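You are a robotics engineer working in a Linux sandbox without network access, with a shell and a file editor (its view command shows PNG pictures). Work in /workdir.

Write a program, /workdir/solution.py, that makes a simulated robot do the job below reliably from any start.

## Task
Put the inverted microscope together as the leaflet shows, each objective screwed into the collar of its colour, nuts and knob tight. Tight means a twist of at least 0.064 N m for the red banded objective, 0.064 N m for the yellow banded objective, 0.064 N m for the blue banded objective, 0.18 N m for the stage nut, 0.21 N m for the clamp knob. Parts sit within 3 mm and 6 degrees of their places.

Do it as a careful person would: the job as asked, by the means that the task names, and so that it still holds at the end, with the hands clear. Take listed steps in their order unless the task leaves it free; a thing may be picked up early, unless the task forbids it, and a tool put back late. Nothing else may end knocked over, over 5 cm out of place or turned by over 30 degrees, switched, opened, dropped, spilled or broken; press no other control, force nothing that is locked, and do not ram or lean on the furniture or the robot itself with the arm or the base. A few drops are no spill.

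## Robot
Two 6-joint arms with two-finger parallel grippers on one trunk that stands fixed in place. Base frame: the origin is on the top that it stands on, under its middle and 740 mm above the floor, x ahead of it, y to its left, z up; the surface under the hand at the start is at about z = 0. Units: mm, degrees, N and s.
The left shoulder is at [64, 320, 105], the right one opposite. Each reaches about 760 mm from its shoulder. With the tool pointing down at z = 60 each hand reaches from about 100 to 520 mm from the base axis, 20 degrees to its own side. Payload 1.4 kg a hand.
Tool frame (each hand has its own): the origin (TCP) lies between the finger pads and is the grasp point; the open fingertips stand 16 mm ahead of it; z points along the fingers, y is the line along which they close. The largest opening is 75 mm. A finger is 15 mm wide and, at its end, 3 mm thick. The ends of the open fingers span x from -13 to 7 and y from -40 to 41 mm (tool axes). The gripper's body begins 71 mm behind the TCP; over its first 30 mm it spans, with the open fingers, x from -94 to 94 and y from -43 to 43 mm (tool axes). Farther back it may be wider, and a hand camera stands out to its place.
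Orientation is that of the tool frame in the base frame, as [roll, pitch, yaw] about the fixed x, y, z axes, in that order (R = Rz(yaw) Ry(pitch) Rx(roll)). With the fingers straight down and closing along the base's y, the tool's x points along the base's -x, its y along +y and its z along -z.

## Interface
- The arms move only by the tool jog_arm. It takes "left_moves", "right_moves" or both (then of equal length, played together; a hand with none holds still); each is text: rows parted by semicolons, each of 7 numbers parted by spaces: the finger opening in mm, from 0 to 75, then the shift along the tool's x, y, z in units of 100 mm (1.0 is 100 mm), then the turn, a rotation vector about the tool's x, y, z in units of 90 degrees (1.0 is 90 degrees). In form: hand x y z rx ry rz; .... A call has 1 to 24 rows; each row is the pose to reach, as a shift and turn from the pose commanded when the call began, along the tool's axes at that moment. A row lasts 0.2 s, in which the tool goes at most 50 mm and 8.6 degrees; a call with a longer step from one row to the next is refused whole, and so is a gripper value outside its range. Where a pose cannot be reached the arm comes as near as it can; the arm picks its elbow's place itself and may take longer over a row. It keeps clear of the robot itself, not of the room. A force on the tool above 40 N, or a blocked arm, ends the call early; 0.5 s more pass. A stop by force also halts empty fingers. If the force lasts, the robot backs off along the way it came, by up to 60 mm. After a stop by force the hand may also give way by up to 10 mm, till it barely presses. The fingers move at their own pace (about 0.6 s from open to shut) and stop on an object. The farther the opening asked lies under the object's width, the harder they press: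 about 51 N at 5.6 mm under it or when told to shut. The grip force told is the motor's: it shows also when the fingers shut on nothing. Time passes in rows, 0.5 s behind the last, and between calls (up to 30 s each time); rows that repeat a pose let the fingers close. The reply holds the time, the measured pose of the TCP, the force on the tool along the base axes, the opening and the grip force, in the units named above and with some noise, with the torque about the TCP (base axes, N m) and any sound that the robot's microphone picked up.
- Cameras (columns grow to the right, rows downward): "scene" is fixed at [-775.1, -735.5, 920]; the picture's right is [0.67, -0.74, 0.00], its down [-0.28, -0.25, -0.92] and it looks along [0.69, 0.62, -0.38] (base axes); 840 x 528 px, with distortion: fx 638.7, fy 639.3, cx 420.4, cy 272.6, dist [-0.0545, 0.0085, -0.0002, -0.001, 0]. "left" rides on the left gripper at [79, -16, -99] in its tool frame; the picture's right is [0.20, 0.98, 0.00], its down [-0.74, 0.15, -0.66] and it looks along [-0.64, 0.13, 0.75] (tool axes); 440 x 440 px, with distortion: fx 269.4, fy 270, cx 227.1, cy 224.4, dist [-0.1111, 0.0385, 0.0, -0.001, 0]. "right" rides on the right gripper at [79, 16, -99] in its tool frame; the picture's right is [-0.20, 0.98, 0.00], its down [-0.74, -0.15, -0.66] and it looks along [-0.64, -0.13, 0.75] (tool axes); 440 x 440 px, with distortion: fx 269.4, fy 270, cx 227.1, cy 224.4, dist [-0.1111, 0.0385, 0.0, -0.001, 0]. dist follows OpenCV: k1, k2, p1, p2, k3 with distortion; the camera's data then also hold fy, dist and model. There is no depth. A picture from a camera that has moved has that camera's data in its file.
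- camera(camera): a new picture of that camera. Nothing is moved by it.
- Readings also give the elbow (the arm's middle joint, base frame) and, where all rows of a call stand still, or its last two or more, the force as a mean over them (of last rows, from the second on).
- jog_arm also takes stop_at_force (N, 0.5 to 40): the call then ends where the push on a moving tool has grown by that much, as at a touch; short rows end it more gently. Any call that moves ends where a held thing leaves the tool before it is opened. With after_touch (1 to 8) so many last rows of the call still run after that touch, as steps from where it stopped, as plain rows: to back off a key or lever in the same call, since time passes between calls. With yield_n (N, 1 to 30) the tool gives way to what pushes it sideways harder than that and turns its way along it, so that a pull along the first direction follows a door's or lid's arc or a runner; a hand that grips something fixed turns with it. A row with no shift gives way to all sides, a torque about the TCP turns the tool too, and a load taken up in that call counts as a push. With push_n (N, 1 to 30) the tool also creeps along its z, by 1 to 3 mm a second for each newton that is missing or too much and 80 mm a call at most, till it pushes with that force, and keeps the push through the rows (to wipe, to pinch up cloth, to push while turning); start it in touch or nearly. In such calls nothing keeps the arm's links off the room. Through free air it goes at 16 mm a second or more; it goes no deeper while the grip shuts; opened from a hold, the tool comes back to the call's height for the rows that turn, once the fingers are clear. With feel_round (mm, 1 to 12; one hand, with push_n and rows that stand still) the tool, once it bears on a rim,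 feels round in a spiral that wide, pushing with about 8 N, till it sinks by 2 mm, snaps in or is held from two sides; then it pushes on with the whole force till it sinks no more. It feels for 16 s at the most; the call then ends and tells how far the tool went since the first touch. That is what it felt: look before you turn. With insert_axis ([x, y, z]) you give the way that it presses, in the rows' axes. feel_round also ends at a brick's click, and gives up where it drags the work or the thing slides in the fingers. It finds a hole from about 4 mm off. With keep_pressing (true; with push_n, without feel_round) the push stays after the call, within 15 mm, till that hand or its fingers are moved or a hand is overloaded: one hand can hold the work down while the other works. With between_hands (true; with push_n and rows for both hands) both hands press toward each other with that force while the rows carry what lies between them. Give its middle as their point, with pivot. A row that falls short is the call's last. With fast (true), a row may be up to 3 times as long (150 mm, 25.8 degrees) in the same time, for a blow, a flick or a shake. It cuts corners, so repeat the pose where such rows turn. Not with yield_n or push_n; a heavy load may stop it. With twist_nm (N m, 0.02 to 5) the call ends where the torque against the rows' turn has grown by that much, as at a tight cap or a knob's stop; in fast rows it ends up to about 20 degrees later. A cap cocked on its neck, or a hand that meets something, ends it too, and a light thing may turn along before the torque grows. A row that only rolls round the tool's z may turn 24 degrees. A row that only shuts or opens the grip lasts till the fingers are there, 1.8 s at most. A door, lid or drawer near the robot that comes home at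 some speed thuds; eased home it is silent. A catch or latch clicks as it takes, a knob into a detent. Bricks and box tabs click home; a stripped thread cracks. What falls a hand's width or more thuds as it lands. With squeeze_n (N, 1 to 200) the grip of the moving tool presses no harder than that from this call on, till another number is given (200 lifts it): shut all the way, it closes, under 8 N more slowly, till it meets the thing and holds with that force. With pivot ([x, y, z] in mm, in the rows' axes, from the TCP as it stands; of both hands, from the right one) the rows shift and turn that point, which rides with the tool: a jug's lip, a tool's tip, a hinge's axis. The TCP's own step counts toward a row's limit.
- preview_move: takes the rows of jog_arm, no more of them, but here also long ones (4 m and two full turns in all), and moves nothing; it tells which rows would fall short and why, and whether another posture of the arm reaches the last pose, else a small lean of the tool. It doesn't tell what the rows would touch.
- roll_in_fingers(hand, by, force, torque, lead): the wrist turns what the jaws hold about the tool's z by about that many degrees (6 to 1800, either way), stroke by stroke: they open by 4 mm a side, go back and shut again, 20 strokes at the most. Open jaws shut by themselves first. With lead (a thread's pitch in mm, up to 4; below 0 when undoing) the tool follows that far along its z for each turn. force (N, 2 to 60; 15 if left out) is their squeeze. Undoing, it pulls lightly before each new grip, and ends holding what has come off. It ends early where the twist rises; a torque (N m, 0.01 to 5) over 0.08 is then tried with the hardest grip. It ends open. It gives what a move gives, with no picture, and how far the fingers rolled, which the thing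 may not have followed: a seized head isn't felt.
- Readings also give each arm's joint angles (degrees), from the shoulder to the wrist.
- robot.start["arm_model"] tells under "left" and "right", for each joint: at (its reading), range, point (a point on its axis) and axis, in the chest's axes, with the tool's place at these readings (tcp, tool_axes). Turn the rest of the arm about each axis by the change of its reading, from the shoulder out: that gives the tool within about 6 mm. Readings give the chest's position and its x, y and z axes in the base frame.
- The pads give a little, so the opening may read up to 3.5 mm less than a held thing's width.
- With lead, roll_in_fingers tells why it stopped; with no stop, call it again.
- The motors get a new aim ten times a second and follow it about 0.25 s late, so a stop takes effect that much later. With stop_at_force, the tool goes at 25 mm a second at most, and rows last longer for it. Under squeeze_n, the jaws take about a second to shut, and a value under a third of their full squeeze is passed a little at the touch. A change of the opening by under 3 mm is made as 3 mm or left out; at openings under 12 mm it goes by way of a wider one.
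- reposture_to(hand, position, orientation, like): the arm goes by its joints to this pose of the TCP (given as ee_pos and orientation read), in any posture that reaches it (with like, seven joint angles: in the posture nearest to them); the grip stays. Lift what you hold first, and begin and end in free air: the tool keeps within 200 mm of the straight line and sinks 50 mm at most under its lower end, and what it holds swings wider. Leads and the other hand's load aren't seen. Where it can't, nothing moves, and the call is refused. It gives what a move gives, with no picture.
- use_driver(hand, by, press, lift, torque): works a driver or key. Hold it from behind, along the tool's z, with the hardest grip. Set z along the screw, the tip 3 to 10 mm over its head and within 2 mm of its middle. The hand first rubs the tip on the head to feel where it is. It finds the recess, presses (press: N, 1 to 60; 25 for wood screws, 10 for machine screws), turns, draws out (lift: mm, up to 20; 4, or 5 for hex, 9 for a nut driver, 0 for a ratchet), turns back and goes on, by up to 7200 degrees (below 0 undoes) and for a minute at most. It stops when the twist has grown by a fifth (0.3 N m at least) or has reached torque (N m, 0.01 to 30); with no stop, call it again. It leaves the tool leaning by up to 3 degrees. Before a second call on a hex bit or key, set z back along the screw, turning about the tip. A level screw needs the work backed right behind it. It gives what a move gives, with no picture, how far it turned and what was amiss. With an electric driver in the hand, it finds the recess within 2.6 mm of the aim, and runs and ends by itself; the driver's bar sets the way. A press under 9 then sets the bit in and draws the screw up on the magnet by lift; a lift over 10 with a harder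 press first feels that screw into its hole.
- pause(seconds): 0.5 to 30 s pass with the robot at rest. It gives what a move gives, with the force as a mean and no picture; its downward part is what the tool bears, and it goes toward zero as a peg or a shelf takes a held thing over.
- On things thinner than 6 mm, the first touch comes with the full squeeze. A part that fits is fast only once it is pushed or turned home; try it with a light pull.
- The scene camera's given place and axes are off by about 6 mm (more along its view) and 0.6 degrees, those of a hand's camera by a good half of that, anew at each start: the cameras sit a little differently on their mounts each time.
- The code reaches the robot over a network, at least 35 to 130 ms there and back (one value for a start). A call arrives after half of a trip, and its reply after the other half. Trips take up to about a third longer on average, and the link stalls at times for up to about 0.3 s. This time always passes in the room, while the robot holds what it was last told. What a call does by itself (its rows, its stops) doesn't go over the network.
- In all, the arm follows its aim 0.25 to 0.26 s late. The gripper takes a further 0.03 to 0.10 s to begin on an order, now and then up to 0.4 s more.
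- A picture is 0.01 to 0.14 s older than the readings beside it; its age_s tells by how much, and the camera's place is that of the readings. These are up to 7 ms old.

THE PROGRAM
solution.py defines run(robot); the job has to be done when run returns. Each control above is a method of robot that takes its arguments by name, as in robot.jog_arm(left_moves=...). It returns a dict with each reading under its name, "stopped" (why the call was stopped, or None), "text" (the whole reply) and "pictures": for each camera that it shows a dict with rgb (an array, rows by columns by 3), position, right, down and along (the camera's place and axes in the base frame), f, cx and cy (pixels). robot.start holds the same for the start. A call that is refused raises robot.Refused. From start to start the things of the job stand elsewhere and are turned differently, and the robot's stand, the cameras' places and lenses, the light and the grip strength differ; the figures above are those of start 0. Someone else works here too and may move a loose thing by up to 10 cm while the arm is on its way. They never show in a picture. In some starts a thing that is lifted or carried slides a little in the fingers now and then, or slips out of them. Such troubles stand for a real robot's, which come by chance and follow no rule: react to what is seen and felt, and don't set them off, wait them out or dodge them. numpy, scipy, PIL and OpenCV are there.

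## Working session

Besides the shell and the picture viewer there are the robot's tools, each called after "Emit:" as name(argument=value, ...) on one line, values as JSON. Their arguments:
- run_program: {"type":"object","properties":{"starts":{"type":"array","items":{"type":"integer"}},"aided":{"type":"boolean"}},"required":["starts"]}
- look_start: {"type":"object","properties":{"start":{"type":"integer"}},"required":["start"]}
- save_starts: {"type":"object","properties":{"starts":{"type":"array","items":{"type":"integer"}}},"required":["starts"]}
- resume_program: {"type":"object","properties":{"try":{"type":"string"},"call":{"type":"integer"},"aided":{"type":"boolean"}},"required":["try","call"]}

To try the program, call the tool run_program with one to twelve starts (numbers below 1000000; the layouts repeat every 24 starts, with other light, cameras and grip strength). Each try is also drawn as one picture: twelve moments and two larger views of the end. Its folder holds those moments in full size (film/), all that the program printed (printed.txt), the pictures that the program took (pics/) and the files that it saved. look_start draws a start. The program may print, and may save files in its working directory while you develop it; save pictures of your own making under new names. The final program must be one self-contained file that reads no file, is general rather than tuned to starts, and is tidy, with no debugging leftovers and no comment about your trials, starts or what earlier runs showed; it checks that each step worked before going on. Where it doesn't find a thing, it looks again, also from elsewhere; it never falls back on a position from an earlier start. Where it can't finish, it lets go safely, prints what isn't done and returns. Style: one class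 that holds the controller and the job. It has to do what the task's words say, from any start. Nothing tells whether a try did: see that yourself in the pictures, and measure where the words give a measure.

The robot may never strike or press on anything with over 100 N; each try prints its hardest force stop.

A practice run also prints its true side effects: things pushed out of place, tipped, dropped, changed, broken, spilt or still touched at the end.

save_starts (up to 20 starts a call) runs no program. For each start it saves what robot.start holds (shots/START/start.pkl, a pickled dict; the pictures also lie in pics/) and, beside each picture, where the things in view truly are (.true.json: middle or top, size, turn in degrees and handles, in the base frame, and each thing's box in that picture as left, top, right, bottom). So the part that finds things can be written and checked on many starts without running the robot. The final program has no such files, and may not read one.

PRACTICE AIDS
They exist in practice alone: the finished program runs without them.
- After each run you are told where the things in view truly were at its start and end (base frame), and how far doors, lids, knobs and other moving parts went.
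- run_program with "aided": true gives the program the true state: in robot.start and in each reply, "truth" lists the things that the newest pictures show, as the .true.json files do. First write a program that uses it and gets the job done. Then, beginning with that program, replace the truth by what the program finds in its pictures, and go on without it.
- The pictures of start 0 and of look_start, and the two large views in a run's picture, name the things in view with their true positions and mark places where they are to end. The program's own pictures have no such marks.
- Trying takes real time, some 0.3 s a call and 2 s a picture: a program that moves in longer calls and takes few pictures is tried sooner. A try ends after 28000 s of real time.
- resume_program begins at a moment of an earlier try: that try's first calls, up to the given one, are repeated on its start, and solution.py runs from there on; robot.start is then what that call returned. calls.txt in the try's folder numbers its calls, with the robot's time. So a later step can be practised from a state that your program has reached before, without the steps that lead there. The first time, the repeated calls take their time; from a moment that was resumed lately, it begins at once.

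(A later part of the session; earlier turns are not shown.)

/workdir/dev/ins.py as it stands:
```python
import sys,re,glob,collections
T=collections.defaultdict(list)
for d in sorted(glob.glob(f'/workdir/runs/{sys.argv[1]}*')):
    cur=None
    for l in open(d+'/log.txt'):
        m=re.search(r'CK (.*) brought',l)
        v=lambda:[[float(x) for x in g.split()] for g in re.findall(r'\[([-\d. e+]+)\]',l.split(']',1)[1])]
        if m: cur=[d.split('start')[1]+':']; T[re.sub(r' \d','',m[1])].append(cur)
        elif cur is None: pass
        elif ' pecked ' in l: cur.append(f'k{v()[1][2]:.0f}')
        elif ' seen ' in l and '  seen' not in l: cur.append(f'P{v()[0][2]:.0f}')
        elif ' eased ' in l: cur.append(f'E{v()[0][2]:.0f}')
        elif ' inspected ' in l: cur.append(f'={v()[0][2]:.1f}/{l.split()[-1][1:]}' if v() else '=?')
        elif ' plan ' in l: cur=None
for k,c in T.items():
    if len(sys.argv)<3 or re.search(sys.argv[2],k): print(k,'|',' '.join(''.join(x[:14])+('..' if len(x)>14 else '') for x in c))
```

```bash
cd /workdir && sed -n 260,330p src/a_head.py; python3 dev/ins.py 026; ls runs | tail -12; for s in 1 2 7 8; do echo "== $s"; awk '/plan lamp pillar/{f=1} f' runs/026_start$s/log.txt | grep -vE "travel|  look|\] look" | cut -c1-170 | head -34; done
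```

```text
    'nosepiece': model(
        lathe((42.75, 0, STEEL), (42.75, 6.1, STEEL), (0, 6.1)),
        lathe((10.6, 6.1, BLACK), (10.6, 25, BLACK), (0, 25)),
        *[lathe((14.2, 6.1, colour), (14.2, 12.75, colour), (9.24, 12.75, colour), (9.24, 6.1), frame=frame)
          for colour, frame in COLLARS.items()]),
    'red objective': objective_model(33, RED),
    'yellow objective': objective_model(39, YELLOW),
    'blue objective': objective_model(45, BLUE),
    'stage plate': model(
        band(corners(-80, 80, 75, 0), corners(-80, 80, 75, 10), BLACK, 'abc'),
        band(corners(-80, 80, 75, 10), corners(-30, 30, 30, 10), BLACK),
        lathe((45, 10, BLACK, SOFT), (24.3, 10, BLACK), (22, 7, BLACK, SOFT), (22, 0), solid=False),
        *[lathe((3.6, 10, BLACK), (3.6, 0, SOFT), frame=pose((x, y, 0)), solid=False) for x, y in STUDS],
        dict(solids=block(-80, 80, 75, 0, 10, BLACK)['solids'])),
    'stage nut': nut_model(13, 14, BRASS),
    'dish ring': model(lathe((21.6, 0, STEEL), (21.6, 7, STEEL, SOFT), (29, 7, STEEL), (29, 17, STEEL), (18.8, 17, STEEL),
                             (18, 12, STEEL, SOFT), (13.85, 12, STEEL), (13.85, 0))),
    'culture dish': model(lathe((17.6, 1.2, PINK), (17.6, 6.1, PINK), (0, 6.1)),
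                          dict(solids=lathe((17.5, 0, PINK), (17.5, 13))['solids'])),
    'lamp pillar': model(block(-13, 13, 16, 0, 146, CREAM), block(-8.15, 8.15, 11.05, 146, 165.3, STEEL),
                         lathe((3, 165.3, STEEL, SOFT), (3, 180.3, STEEL, SOFT), (0, 181))),
    'lamp arm': model(lathe((26, 0, CREAM), (26, 16.3, CREAM), (15.7, 16.3, CREAM), (15.7, 0), frame=LAMP_RING),
                      block(-89, -17.85, 11.3, 1, 15.7, CREAM, 'ab'),
                      block(-17.85, 17.85, 19.7, 0, 22, CREAM, hole=(8.2, 11.2))),
    'clamp knob': nut_model(16, 16, BLACK),
    'condenser': model(lathe((11.7, 0, BLACK), (14.75, 3.8, BLACK, SOFT), (14.75, 7.4, STEEL), (14.75, 10.75, BLACK),
                             (14.75, 36.2, BLACK, SOFT), (19.85, 36.2, BLACK), (19.85, 48, BLACK), (16.3, 48, BLACK),
                             (16.3, 42.3, BLACK, SOFT), (10.75, 42.3, STEEL), (0, 42.3))),
    'light filter': model(lathe((15.35, 0, GREEN), (15.85, 1, GREEN, SOFT), (15.85, 12.5, GREEN, SOFT),
                                (15.5, 13.4, GREEN), (12.8, 13.9, GREEN), (0, 13.9))),
    'lamp housing': model(lathe((24.75, 0, TEAL), (24.75, 43.8, TEAL), (18.9, 50, TEAL), (0, 50))),
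    'eyepiece': model(lathe((11.3, 0, STEEL), (11.3, 22, BLACK, SOFT), (14.9, 22, BLACK), (14.9, 32.2, STEEL),
                            (14.9, 34.6, BLACK), (14.9, 44, BLACK), (12.4, 44, BLACK, SOFT), (12.4, 53, BLACK, SOFT),
                            (11.6, 54, BLACK), (7.9, 54, STEEL), (0, 54))),
    'eyecup': model(lathe((16.4, 0, BLACK), (16.4, 12, BLACK, SOFT), (19, 14.4, BLACK), (19, 20, BLACK),
                          (15.5, 20, BLACK, SOFT), (14.3, 18.2, BLACK), (13, 12, BLACK, SOFT), (13, .7))),
}


# ---------------------------------------------------------------- the arms

# Each joint's place in the frame before it, and its axis: heading, shoulder,
# elbow, wrist pitch, wrist side, roll.
JOINTS = [((0, 0, 0), Z), ((20, 0, 105), Y), ((0, 0, 264), Y), ((-60, 0, 245), Y), ((0, 0, 74), -X), ((0, 0, 0), Z)]
TOOL = pose((44, 0, 165.9))
LIMITS = np.array([(-140, 140), (-86, 116), (5, 172), (-86, 86), (-85, 85), (-115, 115)])
MIDDLE = np.array([0, 20, 90, 60, 0, 0])

# An arm's errors, as slices of its share of the filter's state: a small shift
# and turn ahead of each joint and of the tool, each joint's gain, bend and
# sag, the camera's mount, each joint's play, and the drift that none of these explain.
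LINKS = slice(0, 42)
GAIN, BEND, SAG, MOUNT, PLAY, DRIFT = (slice(first, first + 6) for first in range(42, 78, 6))
ARM_SPREAD = np.r_[
    [0] * 6, (.5, .5, .5, .15, 2, .15), (.5, .5, .5, .15, 2, .15), (.5, .5, .5, .15, 2, .15),
    (.5, .5, .5, 2, .15, .15), (.5, .5, .5, .15, .15, 2), (.5, .5, .5, .15, .15, .15),
    [1.] * 6, [.3] * 6, (0, .3, .3, .3, 0, 0), (3, 3, 4, .25, .25, .25),
    (.14, .04, .04, .06, .1, .1), (.33, .33, .33, .1, .1, .1)]
# All places are reckoned from the left arm's foot, so the right one's takes up the errors of both.
FOOT_SPREAD = {'left': (0, 0, 3, 1, 1, 0), 'right': (22, 4, 3, 1, 1, 3)}


def chain(base, joints, errors=np.zeros(len(ARM_SPREAD))):
    """Frames of the six joints and of the tool. Joints or errors may be stacks."""
    offset = (joints - MIDDLE) / 100
    lean = np.sin(np.radians(np.cumsum(joints * [0, 1, 1, 1, 0, 0], -1)))
    load = np.cumsum(lean[..., ::-1] * [0, 0, .3, .5, .5, 0], -1)[..., ::-1]
    joints = joints + errors[..., GAIN] * offset + errors[..., BEND] * offset ** 2 + errors[..., SAG] * load + errors[..., PLAY]
    slips = twist(errors[..., LINKS].reshape(errors.shape[:-1] + (7, 6)))
    frames = [base]
    for i, (place, axis) in enumerate(JOINTS):
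nosepiece | 1:k7P-1=-1.3/.66 2:k5P-1=-0.5/.72 3:k6P-1=-0.9/.7 4:k5P-1=-0.7/.68 5:k6P-1=-0.5/.74 6:k6P-1=-0.5/.72 7:k6P-1=-0.4/.71 8:k5P-1=-0.7/.75
red objective | 1:k3P3=2.9/.62=1.5/.61 2:k2P3=2.6/.7=2.6/.62 3:k3P3=2.9/.68=2.1/.56 4:k2P3=2.6/.67=2.2/.62 5:k3P3=2.9/.69=1.1/.65 6:k3P3=2.8/.67=1.2/.61 7:k2P2=2.8/.61=2.5/.63 8:k2P2=2.7/.72=2.5/.56
yellow objective | 1:k2P2=2.8/.68=0.1/.46 2:k2P2=3.0/.67=0.8/.67 3:k2P3=2.8/.62=0.6/.62 4:k3P3=3.1/.68=0.5/.61 5:k3P3=2.8/.65=0.7/.67 6:k2P2=2.9/.67=0.3/.57 7:k3P3=3.0/.67=0.9/.67 8:k3P2=2.9/.7=0.7/.62
blue objective | 1:k2P2=2.8/.73=0.9/.65 2:k3P3=3.5/.77=1.1/.7 3:k3P3=3.5/.73=1.1/.58 4:k2P3=3.1/.7=1.6/.61 5:k4k3P3=3.4/.76=1.1/.61 6:k3P3=3.1/.79=0.7/.7 7:k3P3=3.1/.74=1.4/.64 8:k3P3=2.9/.69=0.9/.69
stage plate | 1:k16P-1=-0.9/.66 2:k19P-1=-0.8/.65 3:k17P-1=-0.8/.61 4:k20k20k21k18P-1=-1.1/.67 5:k21k18P-1=-0.6/.65 6:k18P-0=-0.5/.66 7:k18P-1=-0.7/.62 8:k21k18P-0=-0.5/.63
stage nut | 1:k5P5=5.9/.66=-0.5/.66 1:k8P6=6.0/.63=-0.2/.6 2:k11k10k7P5=5.8/.7=-0.1/.62 2:k11k8P5=6.0/.69=-0.1/.62 3:k6P6=5.8/.61=0.1/.61 3:k7P6=5.8/.71=0.0/.67 4:k11k11k10k7P5=5.9/.71=-0.2/.62 4:k8P6=5.9/.69=0.1/.69 5:k7P6=6.3/.67=-0.0/.59 5:k8P7=6.0/.63=0.0/.67 6:k8P6=6.4/.72=0.2/.67 6:k8P6=6.0/.62=0.4/.68 7:k9P6=6.0/.68=-0.2/.63 7:k8P6=6.0/.63=0.1/.69 8:k9P6=6.1/.62=-0.1/.67 8:k8P6=6.0/.63=-0.0/.72
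dish ring | 1:k3P2P2P2=0.4/.69 2:k5P0=0.8/.72 3:k3P0=0.6/.68 4:k3P1=0.5/.7 5:k3P0=-0.0/.77 6:k3P1=0.5/.73 7:k3P1=0.6/.74 8:k2P2P2P2=0.6/.73
culture dish | 1:k1P-0=0.2/.65 2:k1P-1=0.4/.66 3:k1P-0=-0.2/.65 4:k1P0=0.3/.69 5:k1P0=0.5/.7 6:k1P-1=0.2/.67 7:k1P-1=0.1/.64 8:k2P-2=-0.3/.67
lamp pillar | 1:k47P0=-0.7/.64 2:k47P38P38P38k49k48k48k49k49k48P46P46P44.. 7:k47P45P33P30k48k48P20P7P-1=-0.3/.72 8:k46P31P-0=0.3/.6
lamp arm | 1:=0.0/.7 1:k30P10P6P-1=-0.9/.6 7:k32P18P19P18k30P19P20P20k32P20P20P19k32.. 8:k30P14P10P2=-0.5/.49
clamp knob | 1:k8P4=4.5/.79=-1.0/.69 8:k8P5=4.6/.81=-1.0/.52
condenser | 1:k32P2P2=0.6/.72 8:k32P0=0.3/.76
light filter | 1:k5k3P-5=0.7/.4=0.5/.7 8:k3P0=0.4/.66
lamp housing | 1:k8P0=0.7/.68 8:k8P1=0.3/.75
eyepiece | 1:k19P0=0.2/.65 1:k22k20P2P0=0.1/.66 8:k17P5P1=0.2/.61 8:k18P1=0.2/.67
eyecup | 1:k7P3P0=-0.7/.85 1:k8P-0=-0.8/.87 8:k8k6P-0=-0.6/.89 8:k8k7P7P1=-0.7/.88
025_start1
025_start2
026_start1
026_start2
026_start3
026_start4
026_start5
026_start6
026_start7
026_start8
027_start7
028_start7
== 1
[454 985s] plan lamp pillar left cost 28.48 pitch 45 width 26 [-58.  27.  75.  52.  37. -48.]
[461 1000s] gripped 25.7 26 [-0.62 -0.55  0.05  0.13  0.14  0.15] 58.2
[463 1002s] in hand [-0.99  0.15 -0.13  0.48  2.12 -0.21] 25.7 [-2.2  4.9 -4.9]
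[466 1008s] CK lamp pillar brought
[468 1010s] lined [ 0.28  2.13 53.85  0.3  -0.14  0.3 ]
[470 1014s] pecked [0. 0. 0.] [ 0.27 -1.15 47.   -0.21  0.12 -0.02] [-0.5 -2.5  4.4]
[471 1017s] pressed [ 0.44 -0.35 -0.3  -0.1   0.33 -0.29] [-0.8 -0.5  2.5]
[472 1017s] seen [-0.35  1.2   0.11 -0.08  0.28  0.13]
[476 1022s] inspected [-0.12  0.03 -0.69  0.03  0.1   0.03] 0.64
[476 1022s] CK lamp pillar done
[476 1022s] relay [ 262.81  -26.83    0.     -0.     -0.   -138.75] 24.12
[476 1022s] plan lamp arm left cost 28.84 pitch 35 width 22.6 [-39.  51.  59.  46. -24.  39.]
[483 1040s] gripped 23.5 22.6 [-0.33 -0.09 -1.35  0.02  0.08 -0.39] 57.8
[485 1042s] in hand [-0.33  0.12 -1.48  0.2  -0.14 -0.47] 23.5 [-4.3  3.3 -2.2]
[488 1048s] CK lamp arm brought
[490 1050s] lined [ 1.04 -0.67  3.28  0.11  0.17 -0.28]
[495 1057s] inspected [ 0.18 -0.61  0.02 -0.05 -0.03 -0.09] 0.7
[495 1057s] CK lamp arm relayed
[495 1057s] plan lamp arm left cost 24.12 pitch 45 width 35.7 [-60.   2. 134.   2.   9.  -9.]
[501 1070s] gripped 35.0 35.7 [ 1.62 -0.03 -1.16  0.06  0.83  0.17] 57.9
[503 1073s] in hand [ 1.82 -0.06 -1.46 -0.06  1.07  0.08] 35.0 [ 0.5 -1.  -3.4]
[507 1085s] CK lamp arm brought
[509 1088s] lined [-0.35 -2.32 37.16 -0.5   0.23  0.2 ]
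[511 1092s] pecked [ 0.  0. -0.] [-1.46  0.38 29.65 -0.1   0.29  0.15] [0.8 0.8 0.8]
   [512] TEXT ['stopped in row 4 (left hand): the force on the tool changed by as much as was asked; the commanded pose now li']
[512 1094s] pressed [-0.51  0.91 10.53  0.6  -0.28 -0.2 ] [-3.1  2.1 -3.8]
[513 1094s] seen [ 0.06 -0.06  9.74  0.68 -0.29 -0.39]
   [514] TEXT ['stopped in row 4 (left hand): the force on the tool changed by as much as was asked; the commanded pose now li']
[514 1096s] pressed [ 0.37 -0.39  6.34  0.96 -0.58 -0.39] [ 0.  -2.4  4.2]
[515 1096s] seen [ 0.25 -0.39  6.33  0.84 -0.63 -0.49]
[516 1099s] pressed [ 0.48  0.1  -2.39  1.02 -0.69 -0.31] [-8.3 -2.2 13.1]
[517 1099s] seen [ 0.4   0.27 -0.77  0.97 -0.77 -0.58]
[521 1104s] slip lamp arm [ 0.   -0.   -1.82 -0.    0.    0.08] 0.68 0.58
[521 1104s] inspected [ 0.22  0.07 -0.86  0.77 -1.3  -0.05] 0.6
== 2
[435 956s] plan lamp pillar left cost 30.99 pitch 50 width 26 [-63.  35.  65.  34.  28. -31.]
[442 971s] gripped 25.7 26 [-0.12  0.77  0.47 -0.31  0.04 -0.33] 54.2
[444 973s] in hand [-0.22 -0.11  0.98  0.5   0.63  0.64] 25.7 [-2.9  5.1 -5. ]
[446 979s] CK lamp pillar brought
[448 981s] lined [-2.38 -1.19 53.31  0.22  0.32  0.39]
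[450 985s] pecked [0. 0. 0.] [-0.19  2.41 46.68  0.58 -0.32  0.33] [-0.9 -1.1  3.9]
   [451] TEXT ['stopped in row 3 (left hand): the force on the tool changed by as much as was asked; the commanded pose now li']
[451 986s] pressed [-0.54  9.05 37.2   2.06 -0.3  -0.26] [-2.8  0.6 -1.5]
[452 986s] seen [ 0.35  8.2  37.95  2.27 -0.25 -0.5 ]
   [453] TEXT ['stopped in row 2 (left hand): the force on the tool changed by as much as was asked; the commanded pose now li']
[453 988s] pressed [ 0.34  9.33 38.03  2.65 -0.29 -0.42] [-4.3  0.4 -0.9]
[454 988s] seen [ 0.34  8.96 38.17  2.79 -0.24 -0.37]
   [455] TEXT ['stopped in row 3 (left hand): the force on the tool changed by as much as was asked; the commanded pose now li']
[455 990s] pressed [ 0.7  10.86 37.5   3.47 -0.5  -0.65] [-9.2  0.   7.1]
[456 990s] seen [ 0.65 10.69 37.99  3.59 -0.57 -0.5 ]
[459 994s] lined [-0.86  1.82 48.98 -0.17  0.49  0.31]
[461 998s] pecked [0. 0. 0.] [-1.   -0.3  48.51  0.15 -0.09  0.1 ] [-0.9 -0.6  8.1]
[464 1000s] lined [-0.97 -5.41 48.94 -1.12 -0.01  0.01]
[466 1004s] pecked [-1.04 -0.42 -0.  ] [-0.32 -1.62 48.39 -0.2   0.08 -0.18] [-0.7 -1.4  6.4]
[469 1006s] lined [ 0.16 -2.3  52.48 -0.31  0.16 -0.38]
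[471 1010s] pecked [ 1.31 -0.2   0.  ] [-0.48  1.12 48.3   0.07  0.13  0.06] [0.1 0.  3.9]
[474 1012s] lined [-2.42  0.61 53.05 -0.11  0.36  0.25]
[476 1016s] pecked [-0.56  1.08  0.  ] [-0.87  2.07 48.53  0.47 -0.08 -0.1 ] [-0.4  0.4  1.9]
[479 1018s] lined [ 0.69  0.5  53.33  0.36 -0.3  -0.06]
[481 1022s] pecked [-0.89 -1.55 -0.  ] [ 0.32  0.4  48.71  0.26 -0.02 -0.03] [-0.1 -1.6  5.4]
[484 1024s] lined [ 0.78 -0.92 52.7  -0.1   0.08 -0.11]
[486 1028s] pecked [2.2  1.17 0.  ] [-0.61  2.63 48.18 -0.13 -0.17  0.09] [ 0.4 -1.9  3.9]
   [487] TEXT ['stopped in row 3 (left hand): the force on the tool changed by as much as was asked; the commanded pose now li']
[487 1030s] pressed [-0.13 28.13 45.77  4.97 -0.64  1.73] [ 0.1  1.8 -6.1]
[488 1030s] seen [-0.51 28.91 46.03  5.11 -0.58  1.9 ]
   [489] TEXT ['stopped in row 3 (left hand): the force on the tool changed by as much as was asked; the commanded pose now li']
[489 1032s] pressed [-0.46 34.81 45.93  7.16 -0.58  1.83] [-0.2  1.7 -1. ]
[490 1032s] seen [-0.6  35.15 45.99  7.18 -0.6   1.97]
   [491] TEXT ['stopped in row 7 (left hand): the force on the tool changed by as much as was asked; the commanded pose now li']
== 7
[449 1005s] plan lamp pillar left cost 32.71 pitch 45 width 26 [-57.  26.  78.  52.  41. -60.]
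[456 1020s] gripped 25.8 26 [ 0.45 -0.3   0.32 -0.1   0.02  0.05] 57.9
[458 1023s] in hand [ 0.79  0.08 -0.41 -0.29 -0.76 -0.12] 25.8 [-2.   4.  -5.8]
[460 1028s] CK lamp pillar brought
[462 1030s] lined [-0.54 -0.6  53.59 -0.07 -0.01 -0.17]
[464 1034s] pecked [0. 0. 0.] [ 0.05  0.4  46.76 -0.09 -0.04 -0.28] [ 0.5 -2.2  0.6]
   [465] TEXT ['stopped in row 2 (left hand): the force on the tool changed by as much as was asked; the commanded pose now li']
[465 1035s] pressed [ 0.22  2.9  45.84  0.54 -0.28 -0.2 ] [-1.1  1.  -4.9]
[466 1035s] seen [-0.25  3.2  45.38  0.45 -0.15 -0.08]
   [467] TEXT ['stopped in row 3 (left hand): the force on the tool changed by as much as was asked; the commanded pose now li']
[467 1037s] pressed [-0.3   1.76 33.42  0.2  -0.47  0.2 ] [-3.2  1.7 -4.7]
[468 1037s] seen [-0.29  1.7  32.71  0.1  -0.44  0.22]
   [469] TEXT ['stopped in row 3 (left hand): the force on the tool changed by as much as was asked; the commanded pose now li']
[469 1040s] pressed [ 0.45  3.15 29.62  0.82 -0.68 -0.35] [-6.6  1.6  3.5]
[470 1040s] seen [ 0.13  3.28 30.31  0.95 -0.63 -0.26]
[473 1044s] lined [-2.8  -2.33 48.63 -1.27  1.33  0.49]
[475 1048s] pecked [0. 0. 0.] [-2.55 -3.33 48.45 -0.56  0.03 -0.51] [-3.   0.6  9.7]
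[478 1050s] lined [-1.59 -6.06 51.17 -1.31  0.32 -0.41]
[480 1054s] pecked [-1.1  -0.23 -0.  ] [ 0.03  0.94 47.51  0.45  0.02  0.01] [-0.3 -0.4  0.2]
   [481] TEXT ['stopped in row 4 (left hand): the force on the tool changed by as much as was asked; the commanded pose now li']
[481 1056s] pressed [-0.52  1.82 20.24  0.77 -0.03  0.33] [ 0.6  1.3 -7.1]
[482 1056s] seen [-0.26  2.06 19.55  0.78  0.11  0.34]
   [483] TEXT ['stopped in row 4 (left hand): the force on the tool changed by as much as was asked; the commanded pose now li']
[483 1059s] pressed [ 0.44  2.17  7.53  0.78 -0.35  0.02] [-3.1  2.7 -2.3]
[484 1059s] seen [ 0.19  2.02  7.2   0.82 -0.19  0.05]
[485 1062s] pressed [-0.37  1.27 -3.58  0.51  0.14 -0.01] [-6.7 -1.8 16. ]
[486 1062s] seen [ 0.15  1.25 -1.22  0.76 -0.11  0.09]
[490 1068s] inspected [-0.31 -0.04 -0.28  0.28  0.22  0.65] 0.72
[490 1068s] CK lamp pillar done
[490 1068s] plan lamp arm left cost 34.17 pitch 50 width 35.7 [-55.  45.  72.  21.  34. -35.]
[498 1083s] gripped 35.1 35.7 [-0.03 -0.56  0.29  0.13 -0.17 -0.29] 57.6
[500 1085s] in hand [-0.24  0.1  -0.15 -0.57  0.16 -0.9 ] 35.1 [ 0.3  0.9 -4.4]
[503 1094s] CK lamp arm brought
[505 1096s] lined [-1.04 -1.3  36.91 -0.49  0.45  0.75]
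== 8
[466 1013s] plan lamp pillar left cost 27.42 pitch 50 width 26 [-63.  22.  83.  52.  44. -60.]
[469 1019s] forget lamp pillar
[469 1019s] CK TROUBLE the lamp pillar is not where it was
Trouble: the lamp pillar is not where it was.
[474 1028s] FOUND lamp pillar 0.78 [336.92 -37.01  96.87]
[474 1028s] plan lamp pillar left cost 27.59 pitch 50 width 26 [-63.  20.  85.  53.  45. -62.]
[480 1043s] gripped 25.6 26 [ 0.13 -0.83  0.02  0.17 -0.13 -0.04] 57.3
[482 1045s] in hand [-0.48  0.15  1.29 -0.11 -1.71 -0.15] 25.6 [-1.1  3.2 -5.5]
[484 1050s] CK lamp pillar brought
[486 1052s] lined [ 0.12 -2.13 53.59 -0.42  0.03 -0.14]
[488 1056s] pecked [ 0. -0.  0.] [ 0.1   3.34 46.28  0.52 -0.02 -0.23] [ 0.5  0.5 -0.1]
   [489] TEXT ['stopped in row 3 (left hand): the force on the tool changed by as much as was asked; the commanded pose now li']
[489 1057s] pressed [-0.1   1.69 31.06 -0.06 -0.04  0.17] [ 0.5  0.6 -6.1]
[490 1057s] seen [-0.74  2.24 31.02 -0.02 -0.02  0.33]
[491 1061s] pressed [-1.04  2.29 -2.14  0.27 -0.1   0.46] [-1.8 -1.4  3.1]
[492 1061s] seen [-0.63  2.21 -0.5   0.48 -0.05  0.33]
[496 1066s] inspected [-0.19 -0.    0.26  0.62  0.18 -0.52] 0.6
[496 1066s] CK lamp pillar done
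[496 1066s] plan lamp arm left cost 24.92 pitch 45 width 35.7 [-59.  50.  60.  37.  31. -41.]
[501 1077s] gripped 34.9 35.7 [0.65 0.45 0.46 0.09 0.12 0.25] 57.0
[503 1079s] in hand [0.51 0.03 0.61 0.1  0.48 0.05] 34.9 [-3.3  6.3 -2.8]
[506 1087s] CK lamp arm brought
[508 1089s] lined [-0.56 -2.94 36.8  -0.7   0.27 -0.15]
[510 1093s] pecked [ 0. -0.  0.] [-0.71  1.26 30.47 -0.04 -0.05  0.01] [0.1 0.2 0.9]
   [511] TEXT ['stopped in row 3 (left hand): the force on the tool changed by as much as was asked; the commanded pose now li']
[511 1094s] pressed [-0.01  3.9  13.49  0.88 -0.38  0.06] [-2.   0.7 -2.4]
[512 1094s] seen [-0.38  3.07 14.2   0.92 -0.34  0.05]
   [513] TEXT ['stopped in row 4 (left hand): the force on the tool changed by as much as was asked; the commanded pose now li']
[513 1097s] pressed [ 0.49  3.93  7.85  2.19 -0.33  0.13] [-2.3  1.5 -0.9]
[514 1097s] seen [-0.34  4.21  9.9   2.52 -0.18  0.23]
[515 1100s] pressed [-0.37  3.86  2.66  2.47 -0.26  0.24] [-13.3   7.7  22.1]
[516 1100s] seen [ 0.17  3.89  2.17  2.19 -0.27 -0.01]
[520 1106s] inspected [ 0.04  0.08 -0.51  0.59 -0.17 -0.19] 0.49
[520 1106s] CK lamp arm done
```

```bash
cd /workdir && cat dev/e5.py; cat runs/028_start7/log.txt | cut -c1-200 | grep -v look | tail -40
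```

```text
arm=A.arms[0]; rng=np.random.default_rng(1)
def P(p,e): return pose(p,Rotation.from_euler('xyz',e,degrees=True).as_rotvec(degrees=True))
poses=[P([257,167,272],[-176.3,52.4,-169.9]), pose((300,230,220))@spin(Z,20)@spin(Y,135), pose((300,290,160))@spin(Z,30)@spin(Y,166), pose((330,420,200))@spin(Z,25)@spin(Y,150)]
res=[]
for k,G0 in enumerate(poses):
    A.travel(arm,shift(Z,25)@G0)
    for trial in range(4):
        for v in range(5):
            G=pose(rng.normal(size=3)*[6,6,0])@G0
            at=lambda h: shift(Z,h)@G
            def err():
                d=A.tool(arm)@inverse(G); return np.r_[(A.tool(arm)-G)[:3,3],untwist(d)[3:]]
            A.slide(arm,pose(rng.normal(size=3)*[12,12,0])@at(30),1,hold=0); A.slide(arm,at(16),1); arm.aim=arm.read
            def part(f): arm.aim=arm.aim@twist(f*untwist(inverse(arm.aim)@arm.read))
            if v<3:
                A.slide(arm,at(3),stop_at_force=15); A.note(A.robot.pause(seconds=.5)); e1=err(); part([1,.5,0][v])
                A.slide(arm,at(2),hold=0); A.slide(arm,at(-1),.06,hold=1)
            else:
                A.slide(arm,at(7),stop_at_force=15); A.note(A.robot.pause(seconds=.5)); part(.5)
                A.slide(arm,at(2.5),.06,hold=1); e1=err(); part([1,.6][v-3])
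                A.slide(arm,at(-1),.06,hold=1)
            res.append(np.r_[k,v,e1,err()])
    pickle.dump(np.array(res),open('res.pkl','wb'))
[36 91s] travel left [[-53.  17.  62.  77. -15.  34.] [-55. -21.  89.  77.  45. -52.]] 1 [25.77 32.8 ] 20
[157 256s] travel left [[-55. -25.  98.  71.  45. -51.] [-31. -22. 100.  68.  34. -43.]] 1 [32.8 32.8] 20
[278 419s] travel left [[-30. -24. 107.  62.  34. -42.] [ -2.  -7.  96.  77.   8. -32.]] 1 [32.8 32.8] 20
[399 582s] travel left [[ -2.  -7. 102.  71.   9. -33.] [ 24.  -8.  91.  65.   2.  -2.]] 1 [30.02 32.8 ] 20
END stand [242.18 282.24   0.09   0.07   0.02 -83.23] 
END leaflet [487.03 312.09   0.03   0.04  -0.05  -1.68] 
END nosepiece [224.11 531.51  -0.01   0.07   0.02 -69.54] 
END red objective [134.28 500.71   0.04   0.01  -0.    -7.97] 
END yellow objective [131.76 565.01  -0.     0.01  -0.01   9.6 ] 
END blue objective [121.07 627.57  -0.    -0.02   0.    -1.12] 
END stage plate [217.22  -0.59  -0.06   0.1   -0.    90.16] 
END stage nut [429.52 182.43   0.     0.     0.    -5.53] 
END stage nut [388.9  103.42   0.01   0.     0.    -1.1 ] 
END dish ring [357.63 528.74   0.01   0.01  -0.01   3.87] 
END culture dish [ 277.65 -143.77    0.     -0.      0.     -1.11] 
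END lamp pillar [373.   -36.61  -0.05  -0.15   0.01  98.86] 
END lamp arm [ 447.23 -128.03   -0.02   -0.05   -0.09  -99.29] 
END clamp knob [202.94 681.85  -0.02   0.     0.     9.47] 
END condenser [412.27 432.34   0.01   0.03   0.     2.89] 
END light filter [ 147.02 -153.75    0.05    0.02   -0.      0.57] 
END lamp housing [474.07 568.43  -0.04  -0.    -0.02 -11.06] 
END eyepiece [252.08 625.75   0.01   0.03   0.01   1.9 ] 
END eyepiece [549.2  627.2    0.     0.01  -0.02   8.23] 
END eyecup [311.05 643.2   -0.01   0.01  -0.01  20.34] 
END eyecup [309.73 712.49  -0.04   0.    -0.01  -1.  ] 
```

```bash
cd /workdir && awk '/CK lamp arm brought/{f=1} f' runs/026_start7/log.txt | grep -vE "travel|TEXT" | cut -c1-150 | head -24; python3 dev/ov.py 026_start7 504r 504 511r 511 crop=130,60,330,330 s=1 cols=4 2>&1 | tail -3; cat dev/ov.py
```

```text
[503 1094s] CK lamp arm brought
[505 1096s] look left 325/442 s5 plate79 nut48 ring72 pillar69 arm71 condenser66 housing54 eyepiece64
[505 1096s] lined [-1.04 -1.3  36.91 -0.49  0.45  0.75]
[507 1100s] pecked [0. 0. 0.] [-0.44  1.43 32.02  0.32  0.07 -0.23] [-0.5 -1.7 -0.4]
[508 1102s] pressed [-0.84  3.08 18.53  0.82 -0.19 -0.68] [-0.4  0.3 -2. ]
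[509 1102s] look left 292/412 s12 plate85 ring63 pillar77 arm54 eyepiece60
[509 1102s] seen [-0.82  2.71 18.17  0.8   0.03 -0.64]
[510 1104s] pressed [-0.4   5.21 16.02  2.22 -0.39  0.21] [-3.3  1.4  2.6]
[511 1104s] slip lamp arm [-2.47  0.39 -2.21  0.42  3.26 -0.22] 0.59 0.46
[511 1104s] look left 297/428 s6 plate85 ring64 pillar71 arm54 eyepiece62
[511 1104s] seen [-0.18  2.8  19.39  0.34 -0.37  0.02]
[512 1107s] pressed [ 0.66  6.46 17.4   3.05 -2.05  0.32] [-7.1 -0.7 11.2]
[513 1107s] look left 154/216 s28 plate85 ring70 pillar59 arm31 eyepiece54
[513 1107s] seen [ 0.06  6.93 18.46  3.11 -2.18  0.37]
[516 1111s] look left 220/280 s6 plate81 ring66 pillar72 arm29 condenser63 housing59 eyepiece68
[516 1111s] lined [ 1.37 -1.67 29.63 -1.1   0.45  0.06]
[518 1115s] pecked [0. 0. 0.] [-0.47 -2.29 30.19 -0.47  0.2   0.01] [ 1.1 -1.6  1.2]
[519 1117s] pressed [ 0.57  4.98 19.87  2.16 -0.91  1.21] [ 0.5  1.8 -1.5]
[520 1117s] look left 175/236 s7 plate85 ring63 pillar55 arm31 eyepiece61
[520 1117s] seen [ 0.12  5.33 19.31  2.3  -0.84  1.17]
[521 1119s] pressed [-0.35  6.49 18.89  3.05 -1.27  1.02] [-5.1  1.1  4.4]
[522 1119s] look left 224/380 s24 plate86 ring65 pillar63 arm37 eyepiece61
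[522 1119s] seen [-0.03  4.8  20.19  3.04 -1.44  0.9 ]
[523 1122s] pressed [ 0.01  6.77 19.37  4.27 -2.4   0.58] [-8.   0.4  9.2]
    return fs[len(fs)-len(cams)+cams.index(n)]
                                ~~~~~~~~~~^^^
ValueError: 504 is not in list
import sys,glob,cv2,numpy as np
# ov.py RUN n1 n2 ... [crop=x0,y0,x1,y1] [cols=2] [s=scale] [raw=1]
a=[x for x in sys.argv[1:] if '=' not in x]; o=dict(x.split('=') for x in sys.argv[1:] if '=' in x)
d=sorted(glob.glob('/workdir/runs/'+(a[0] if a[0]!='L' else '')+'*'))[-1]
c=[int(v) for v in o.get('crop','0,0,880,800').split(',')]; s=float(o.get('s',.8)); cols=int(o.get('cols',2)); ims=[]
for n in a[1:]:
    if n.endswith('r'):
        from off import picfile; f=picfile(d.split('/')[-1],int(n[:-1])); im=cv2.imread(f).astype('float32')
        im=cv2.resize((np.clip(im/np.percentile(im[:250],95)*.85,0,1)**.8*255).astype('uint8'),None,fx=2,fy=2,interpolation=cv2.INTER_CUBIC)[:800][::-1,::-1]
    else: im=cv2.imread(f'{d}/ov/{int(n):04d}.jpg')
    im=cv2.resize(np.ascontiguousarray(im[c[1]:c[3],c[0]:c[2]]),None,fx=s,fy=s,interpolation=cv2.INTER_AREA if s<1 else cv2.INTER_CUBIC); cv2.putText(im,n,(3,14),0,.5,(0,255,255)); ims.append(im)
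while len(ims)%cols: ims.append(0*ims[0])
cv2.imwrite('/workdir/v/a.png',np.vstack([np.hstack(ims[i:i+cols]) for i in range(0,len(ims),cols)]))
```

```bash
cd /workdir && python3 dev/ov.py 026_start7 505r 505 509r 509 crop=240,120,680,560 s=.9 cols=2 2>&1 | tail -3
```

```text
(no output)
```

View /workdir/v/a.png

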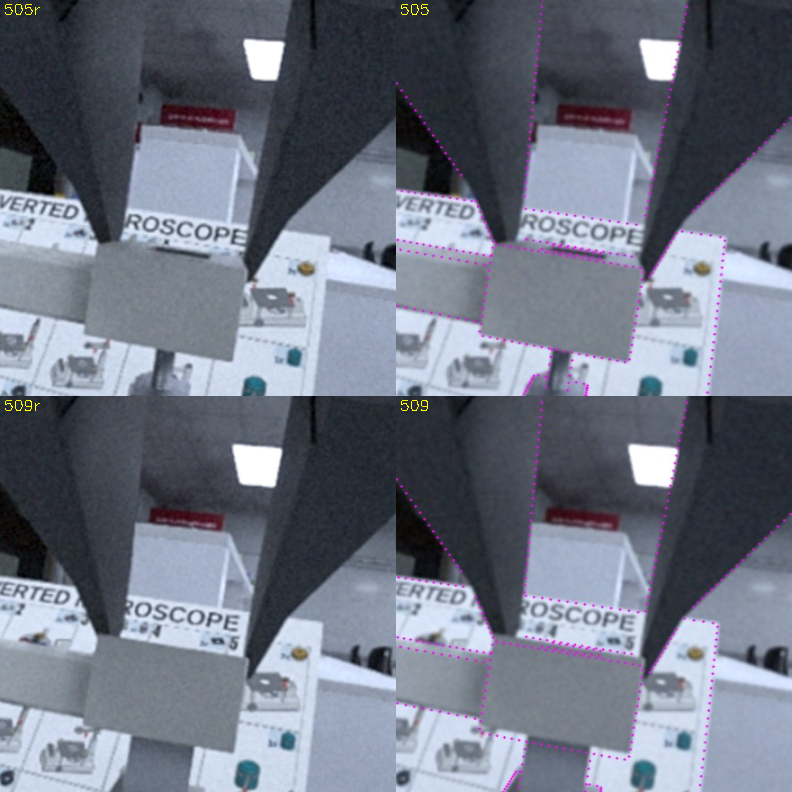

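```bash
cd /workdir && grep -E "\] look" runs/026_start7/log.txt | awk '$1>"[486" && $1<"[506"' | cut -c1-100 | head; python3 dev/ov.py 026_start7 502r 502 505r 505 crop=250,400,600,800 s=.7 cols=4 2>&1 | tail -3; grep -o '"name": "lamp pillar[^}]*}' -r shots/7/pics/*.true.json | head -2
```

```text
[49 120s] look left 635/761 s15 stand80 nosepiece64 nut75 arm83 condenser74 housing77
[490 1068s] look left 106/151 s3 pillar72
[493 1075s] look left 157/178 s3 arm79
[495 1079s] look left 123/141 s2 arm70
[500 1085s] look left 111/147 s3 arm75
[503 1094s] look left 311/414 s7 plate84 ring82 pillar71 arm68 condenser69 housing60 eyepiece69
[505 1096s] look left 325/442 s5 plate79 nut48 ring72 pillar69 arm71 condenser66 housing54 eyepiece6
    return fs[len(fs)-len(cams)+cams.index(n)]
                                ~~~~~~~~~~^^^
ValueError: 502 is not in list
shots/7/pics/000_left.true.json:"name": "lamp pillar", "centre": [385.0, -33.0, 91.0], "size": [26.0, 32.0, 181.0], "yaw": -81.0, "tilt": 0, "foot_top_z": [0.0, 181.0]}
shots/7/pics/000_right.true.json:"name": "lamp pillar", "centre": [385.0, -33.0, 91.0], "size": [26.0, 32.0, 181.0], "yaw": -81.0, "tilt": 0, "foot_top_z": [0.0, 181.0]}
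```

View /workdir/v/a.png

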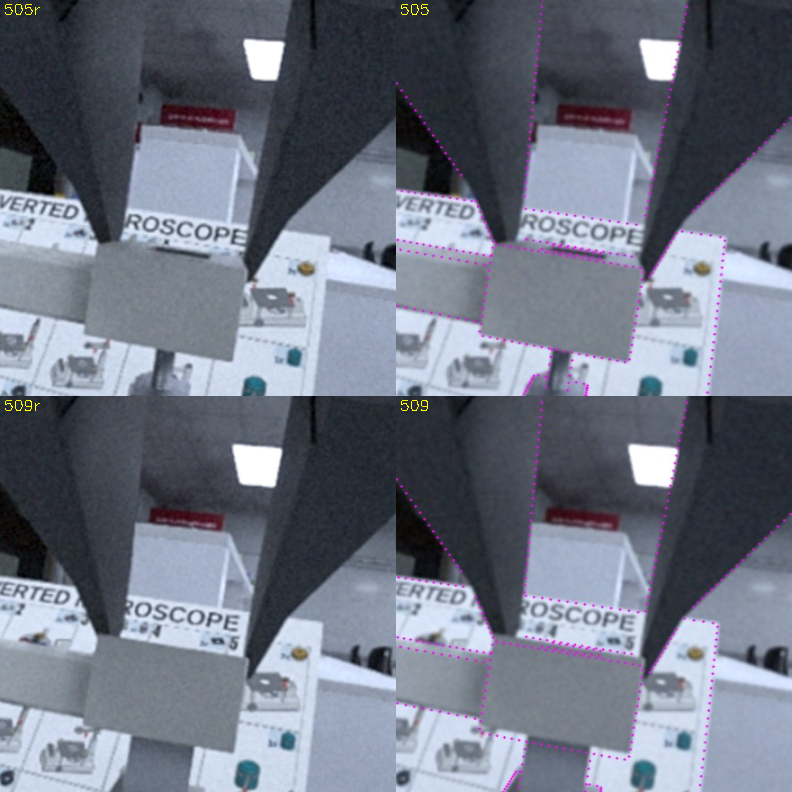

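```bash
cd /workdir && python3 dev/ov.py 026_start7 503r 503 crop=300,480,560,800 s=1.3 cols=2 2>&1 | tail -3
```

```text
(no output)
```

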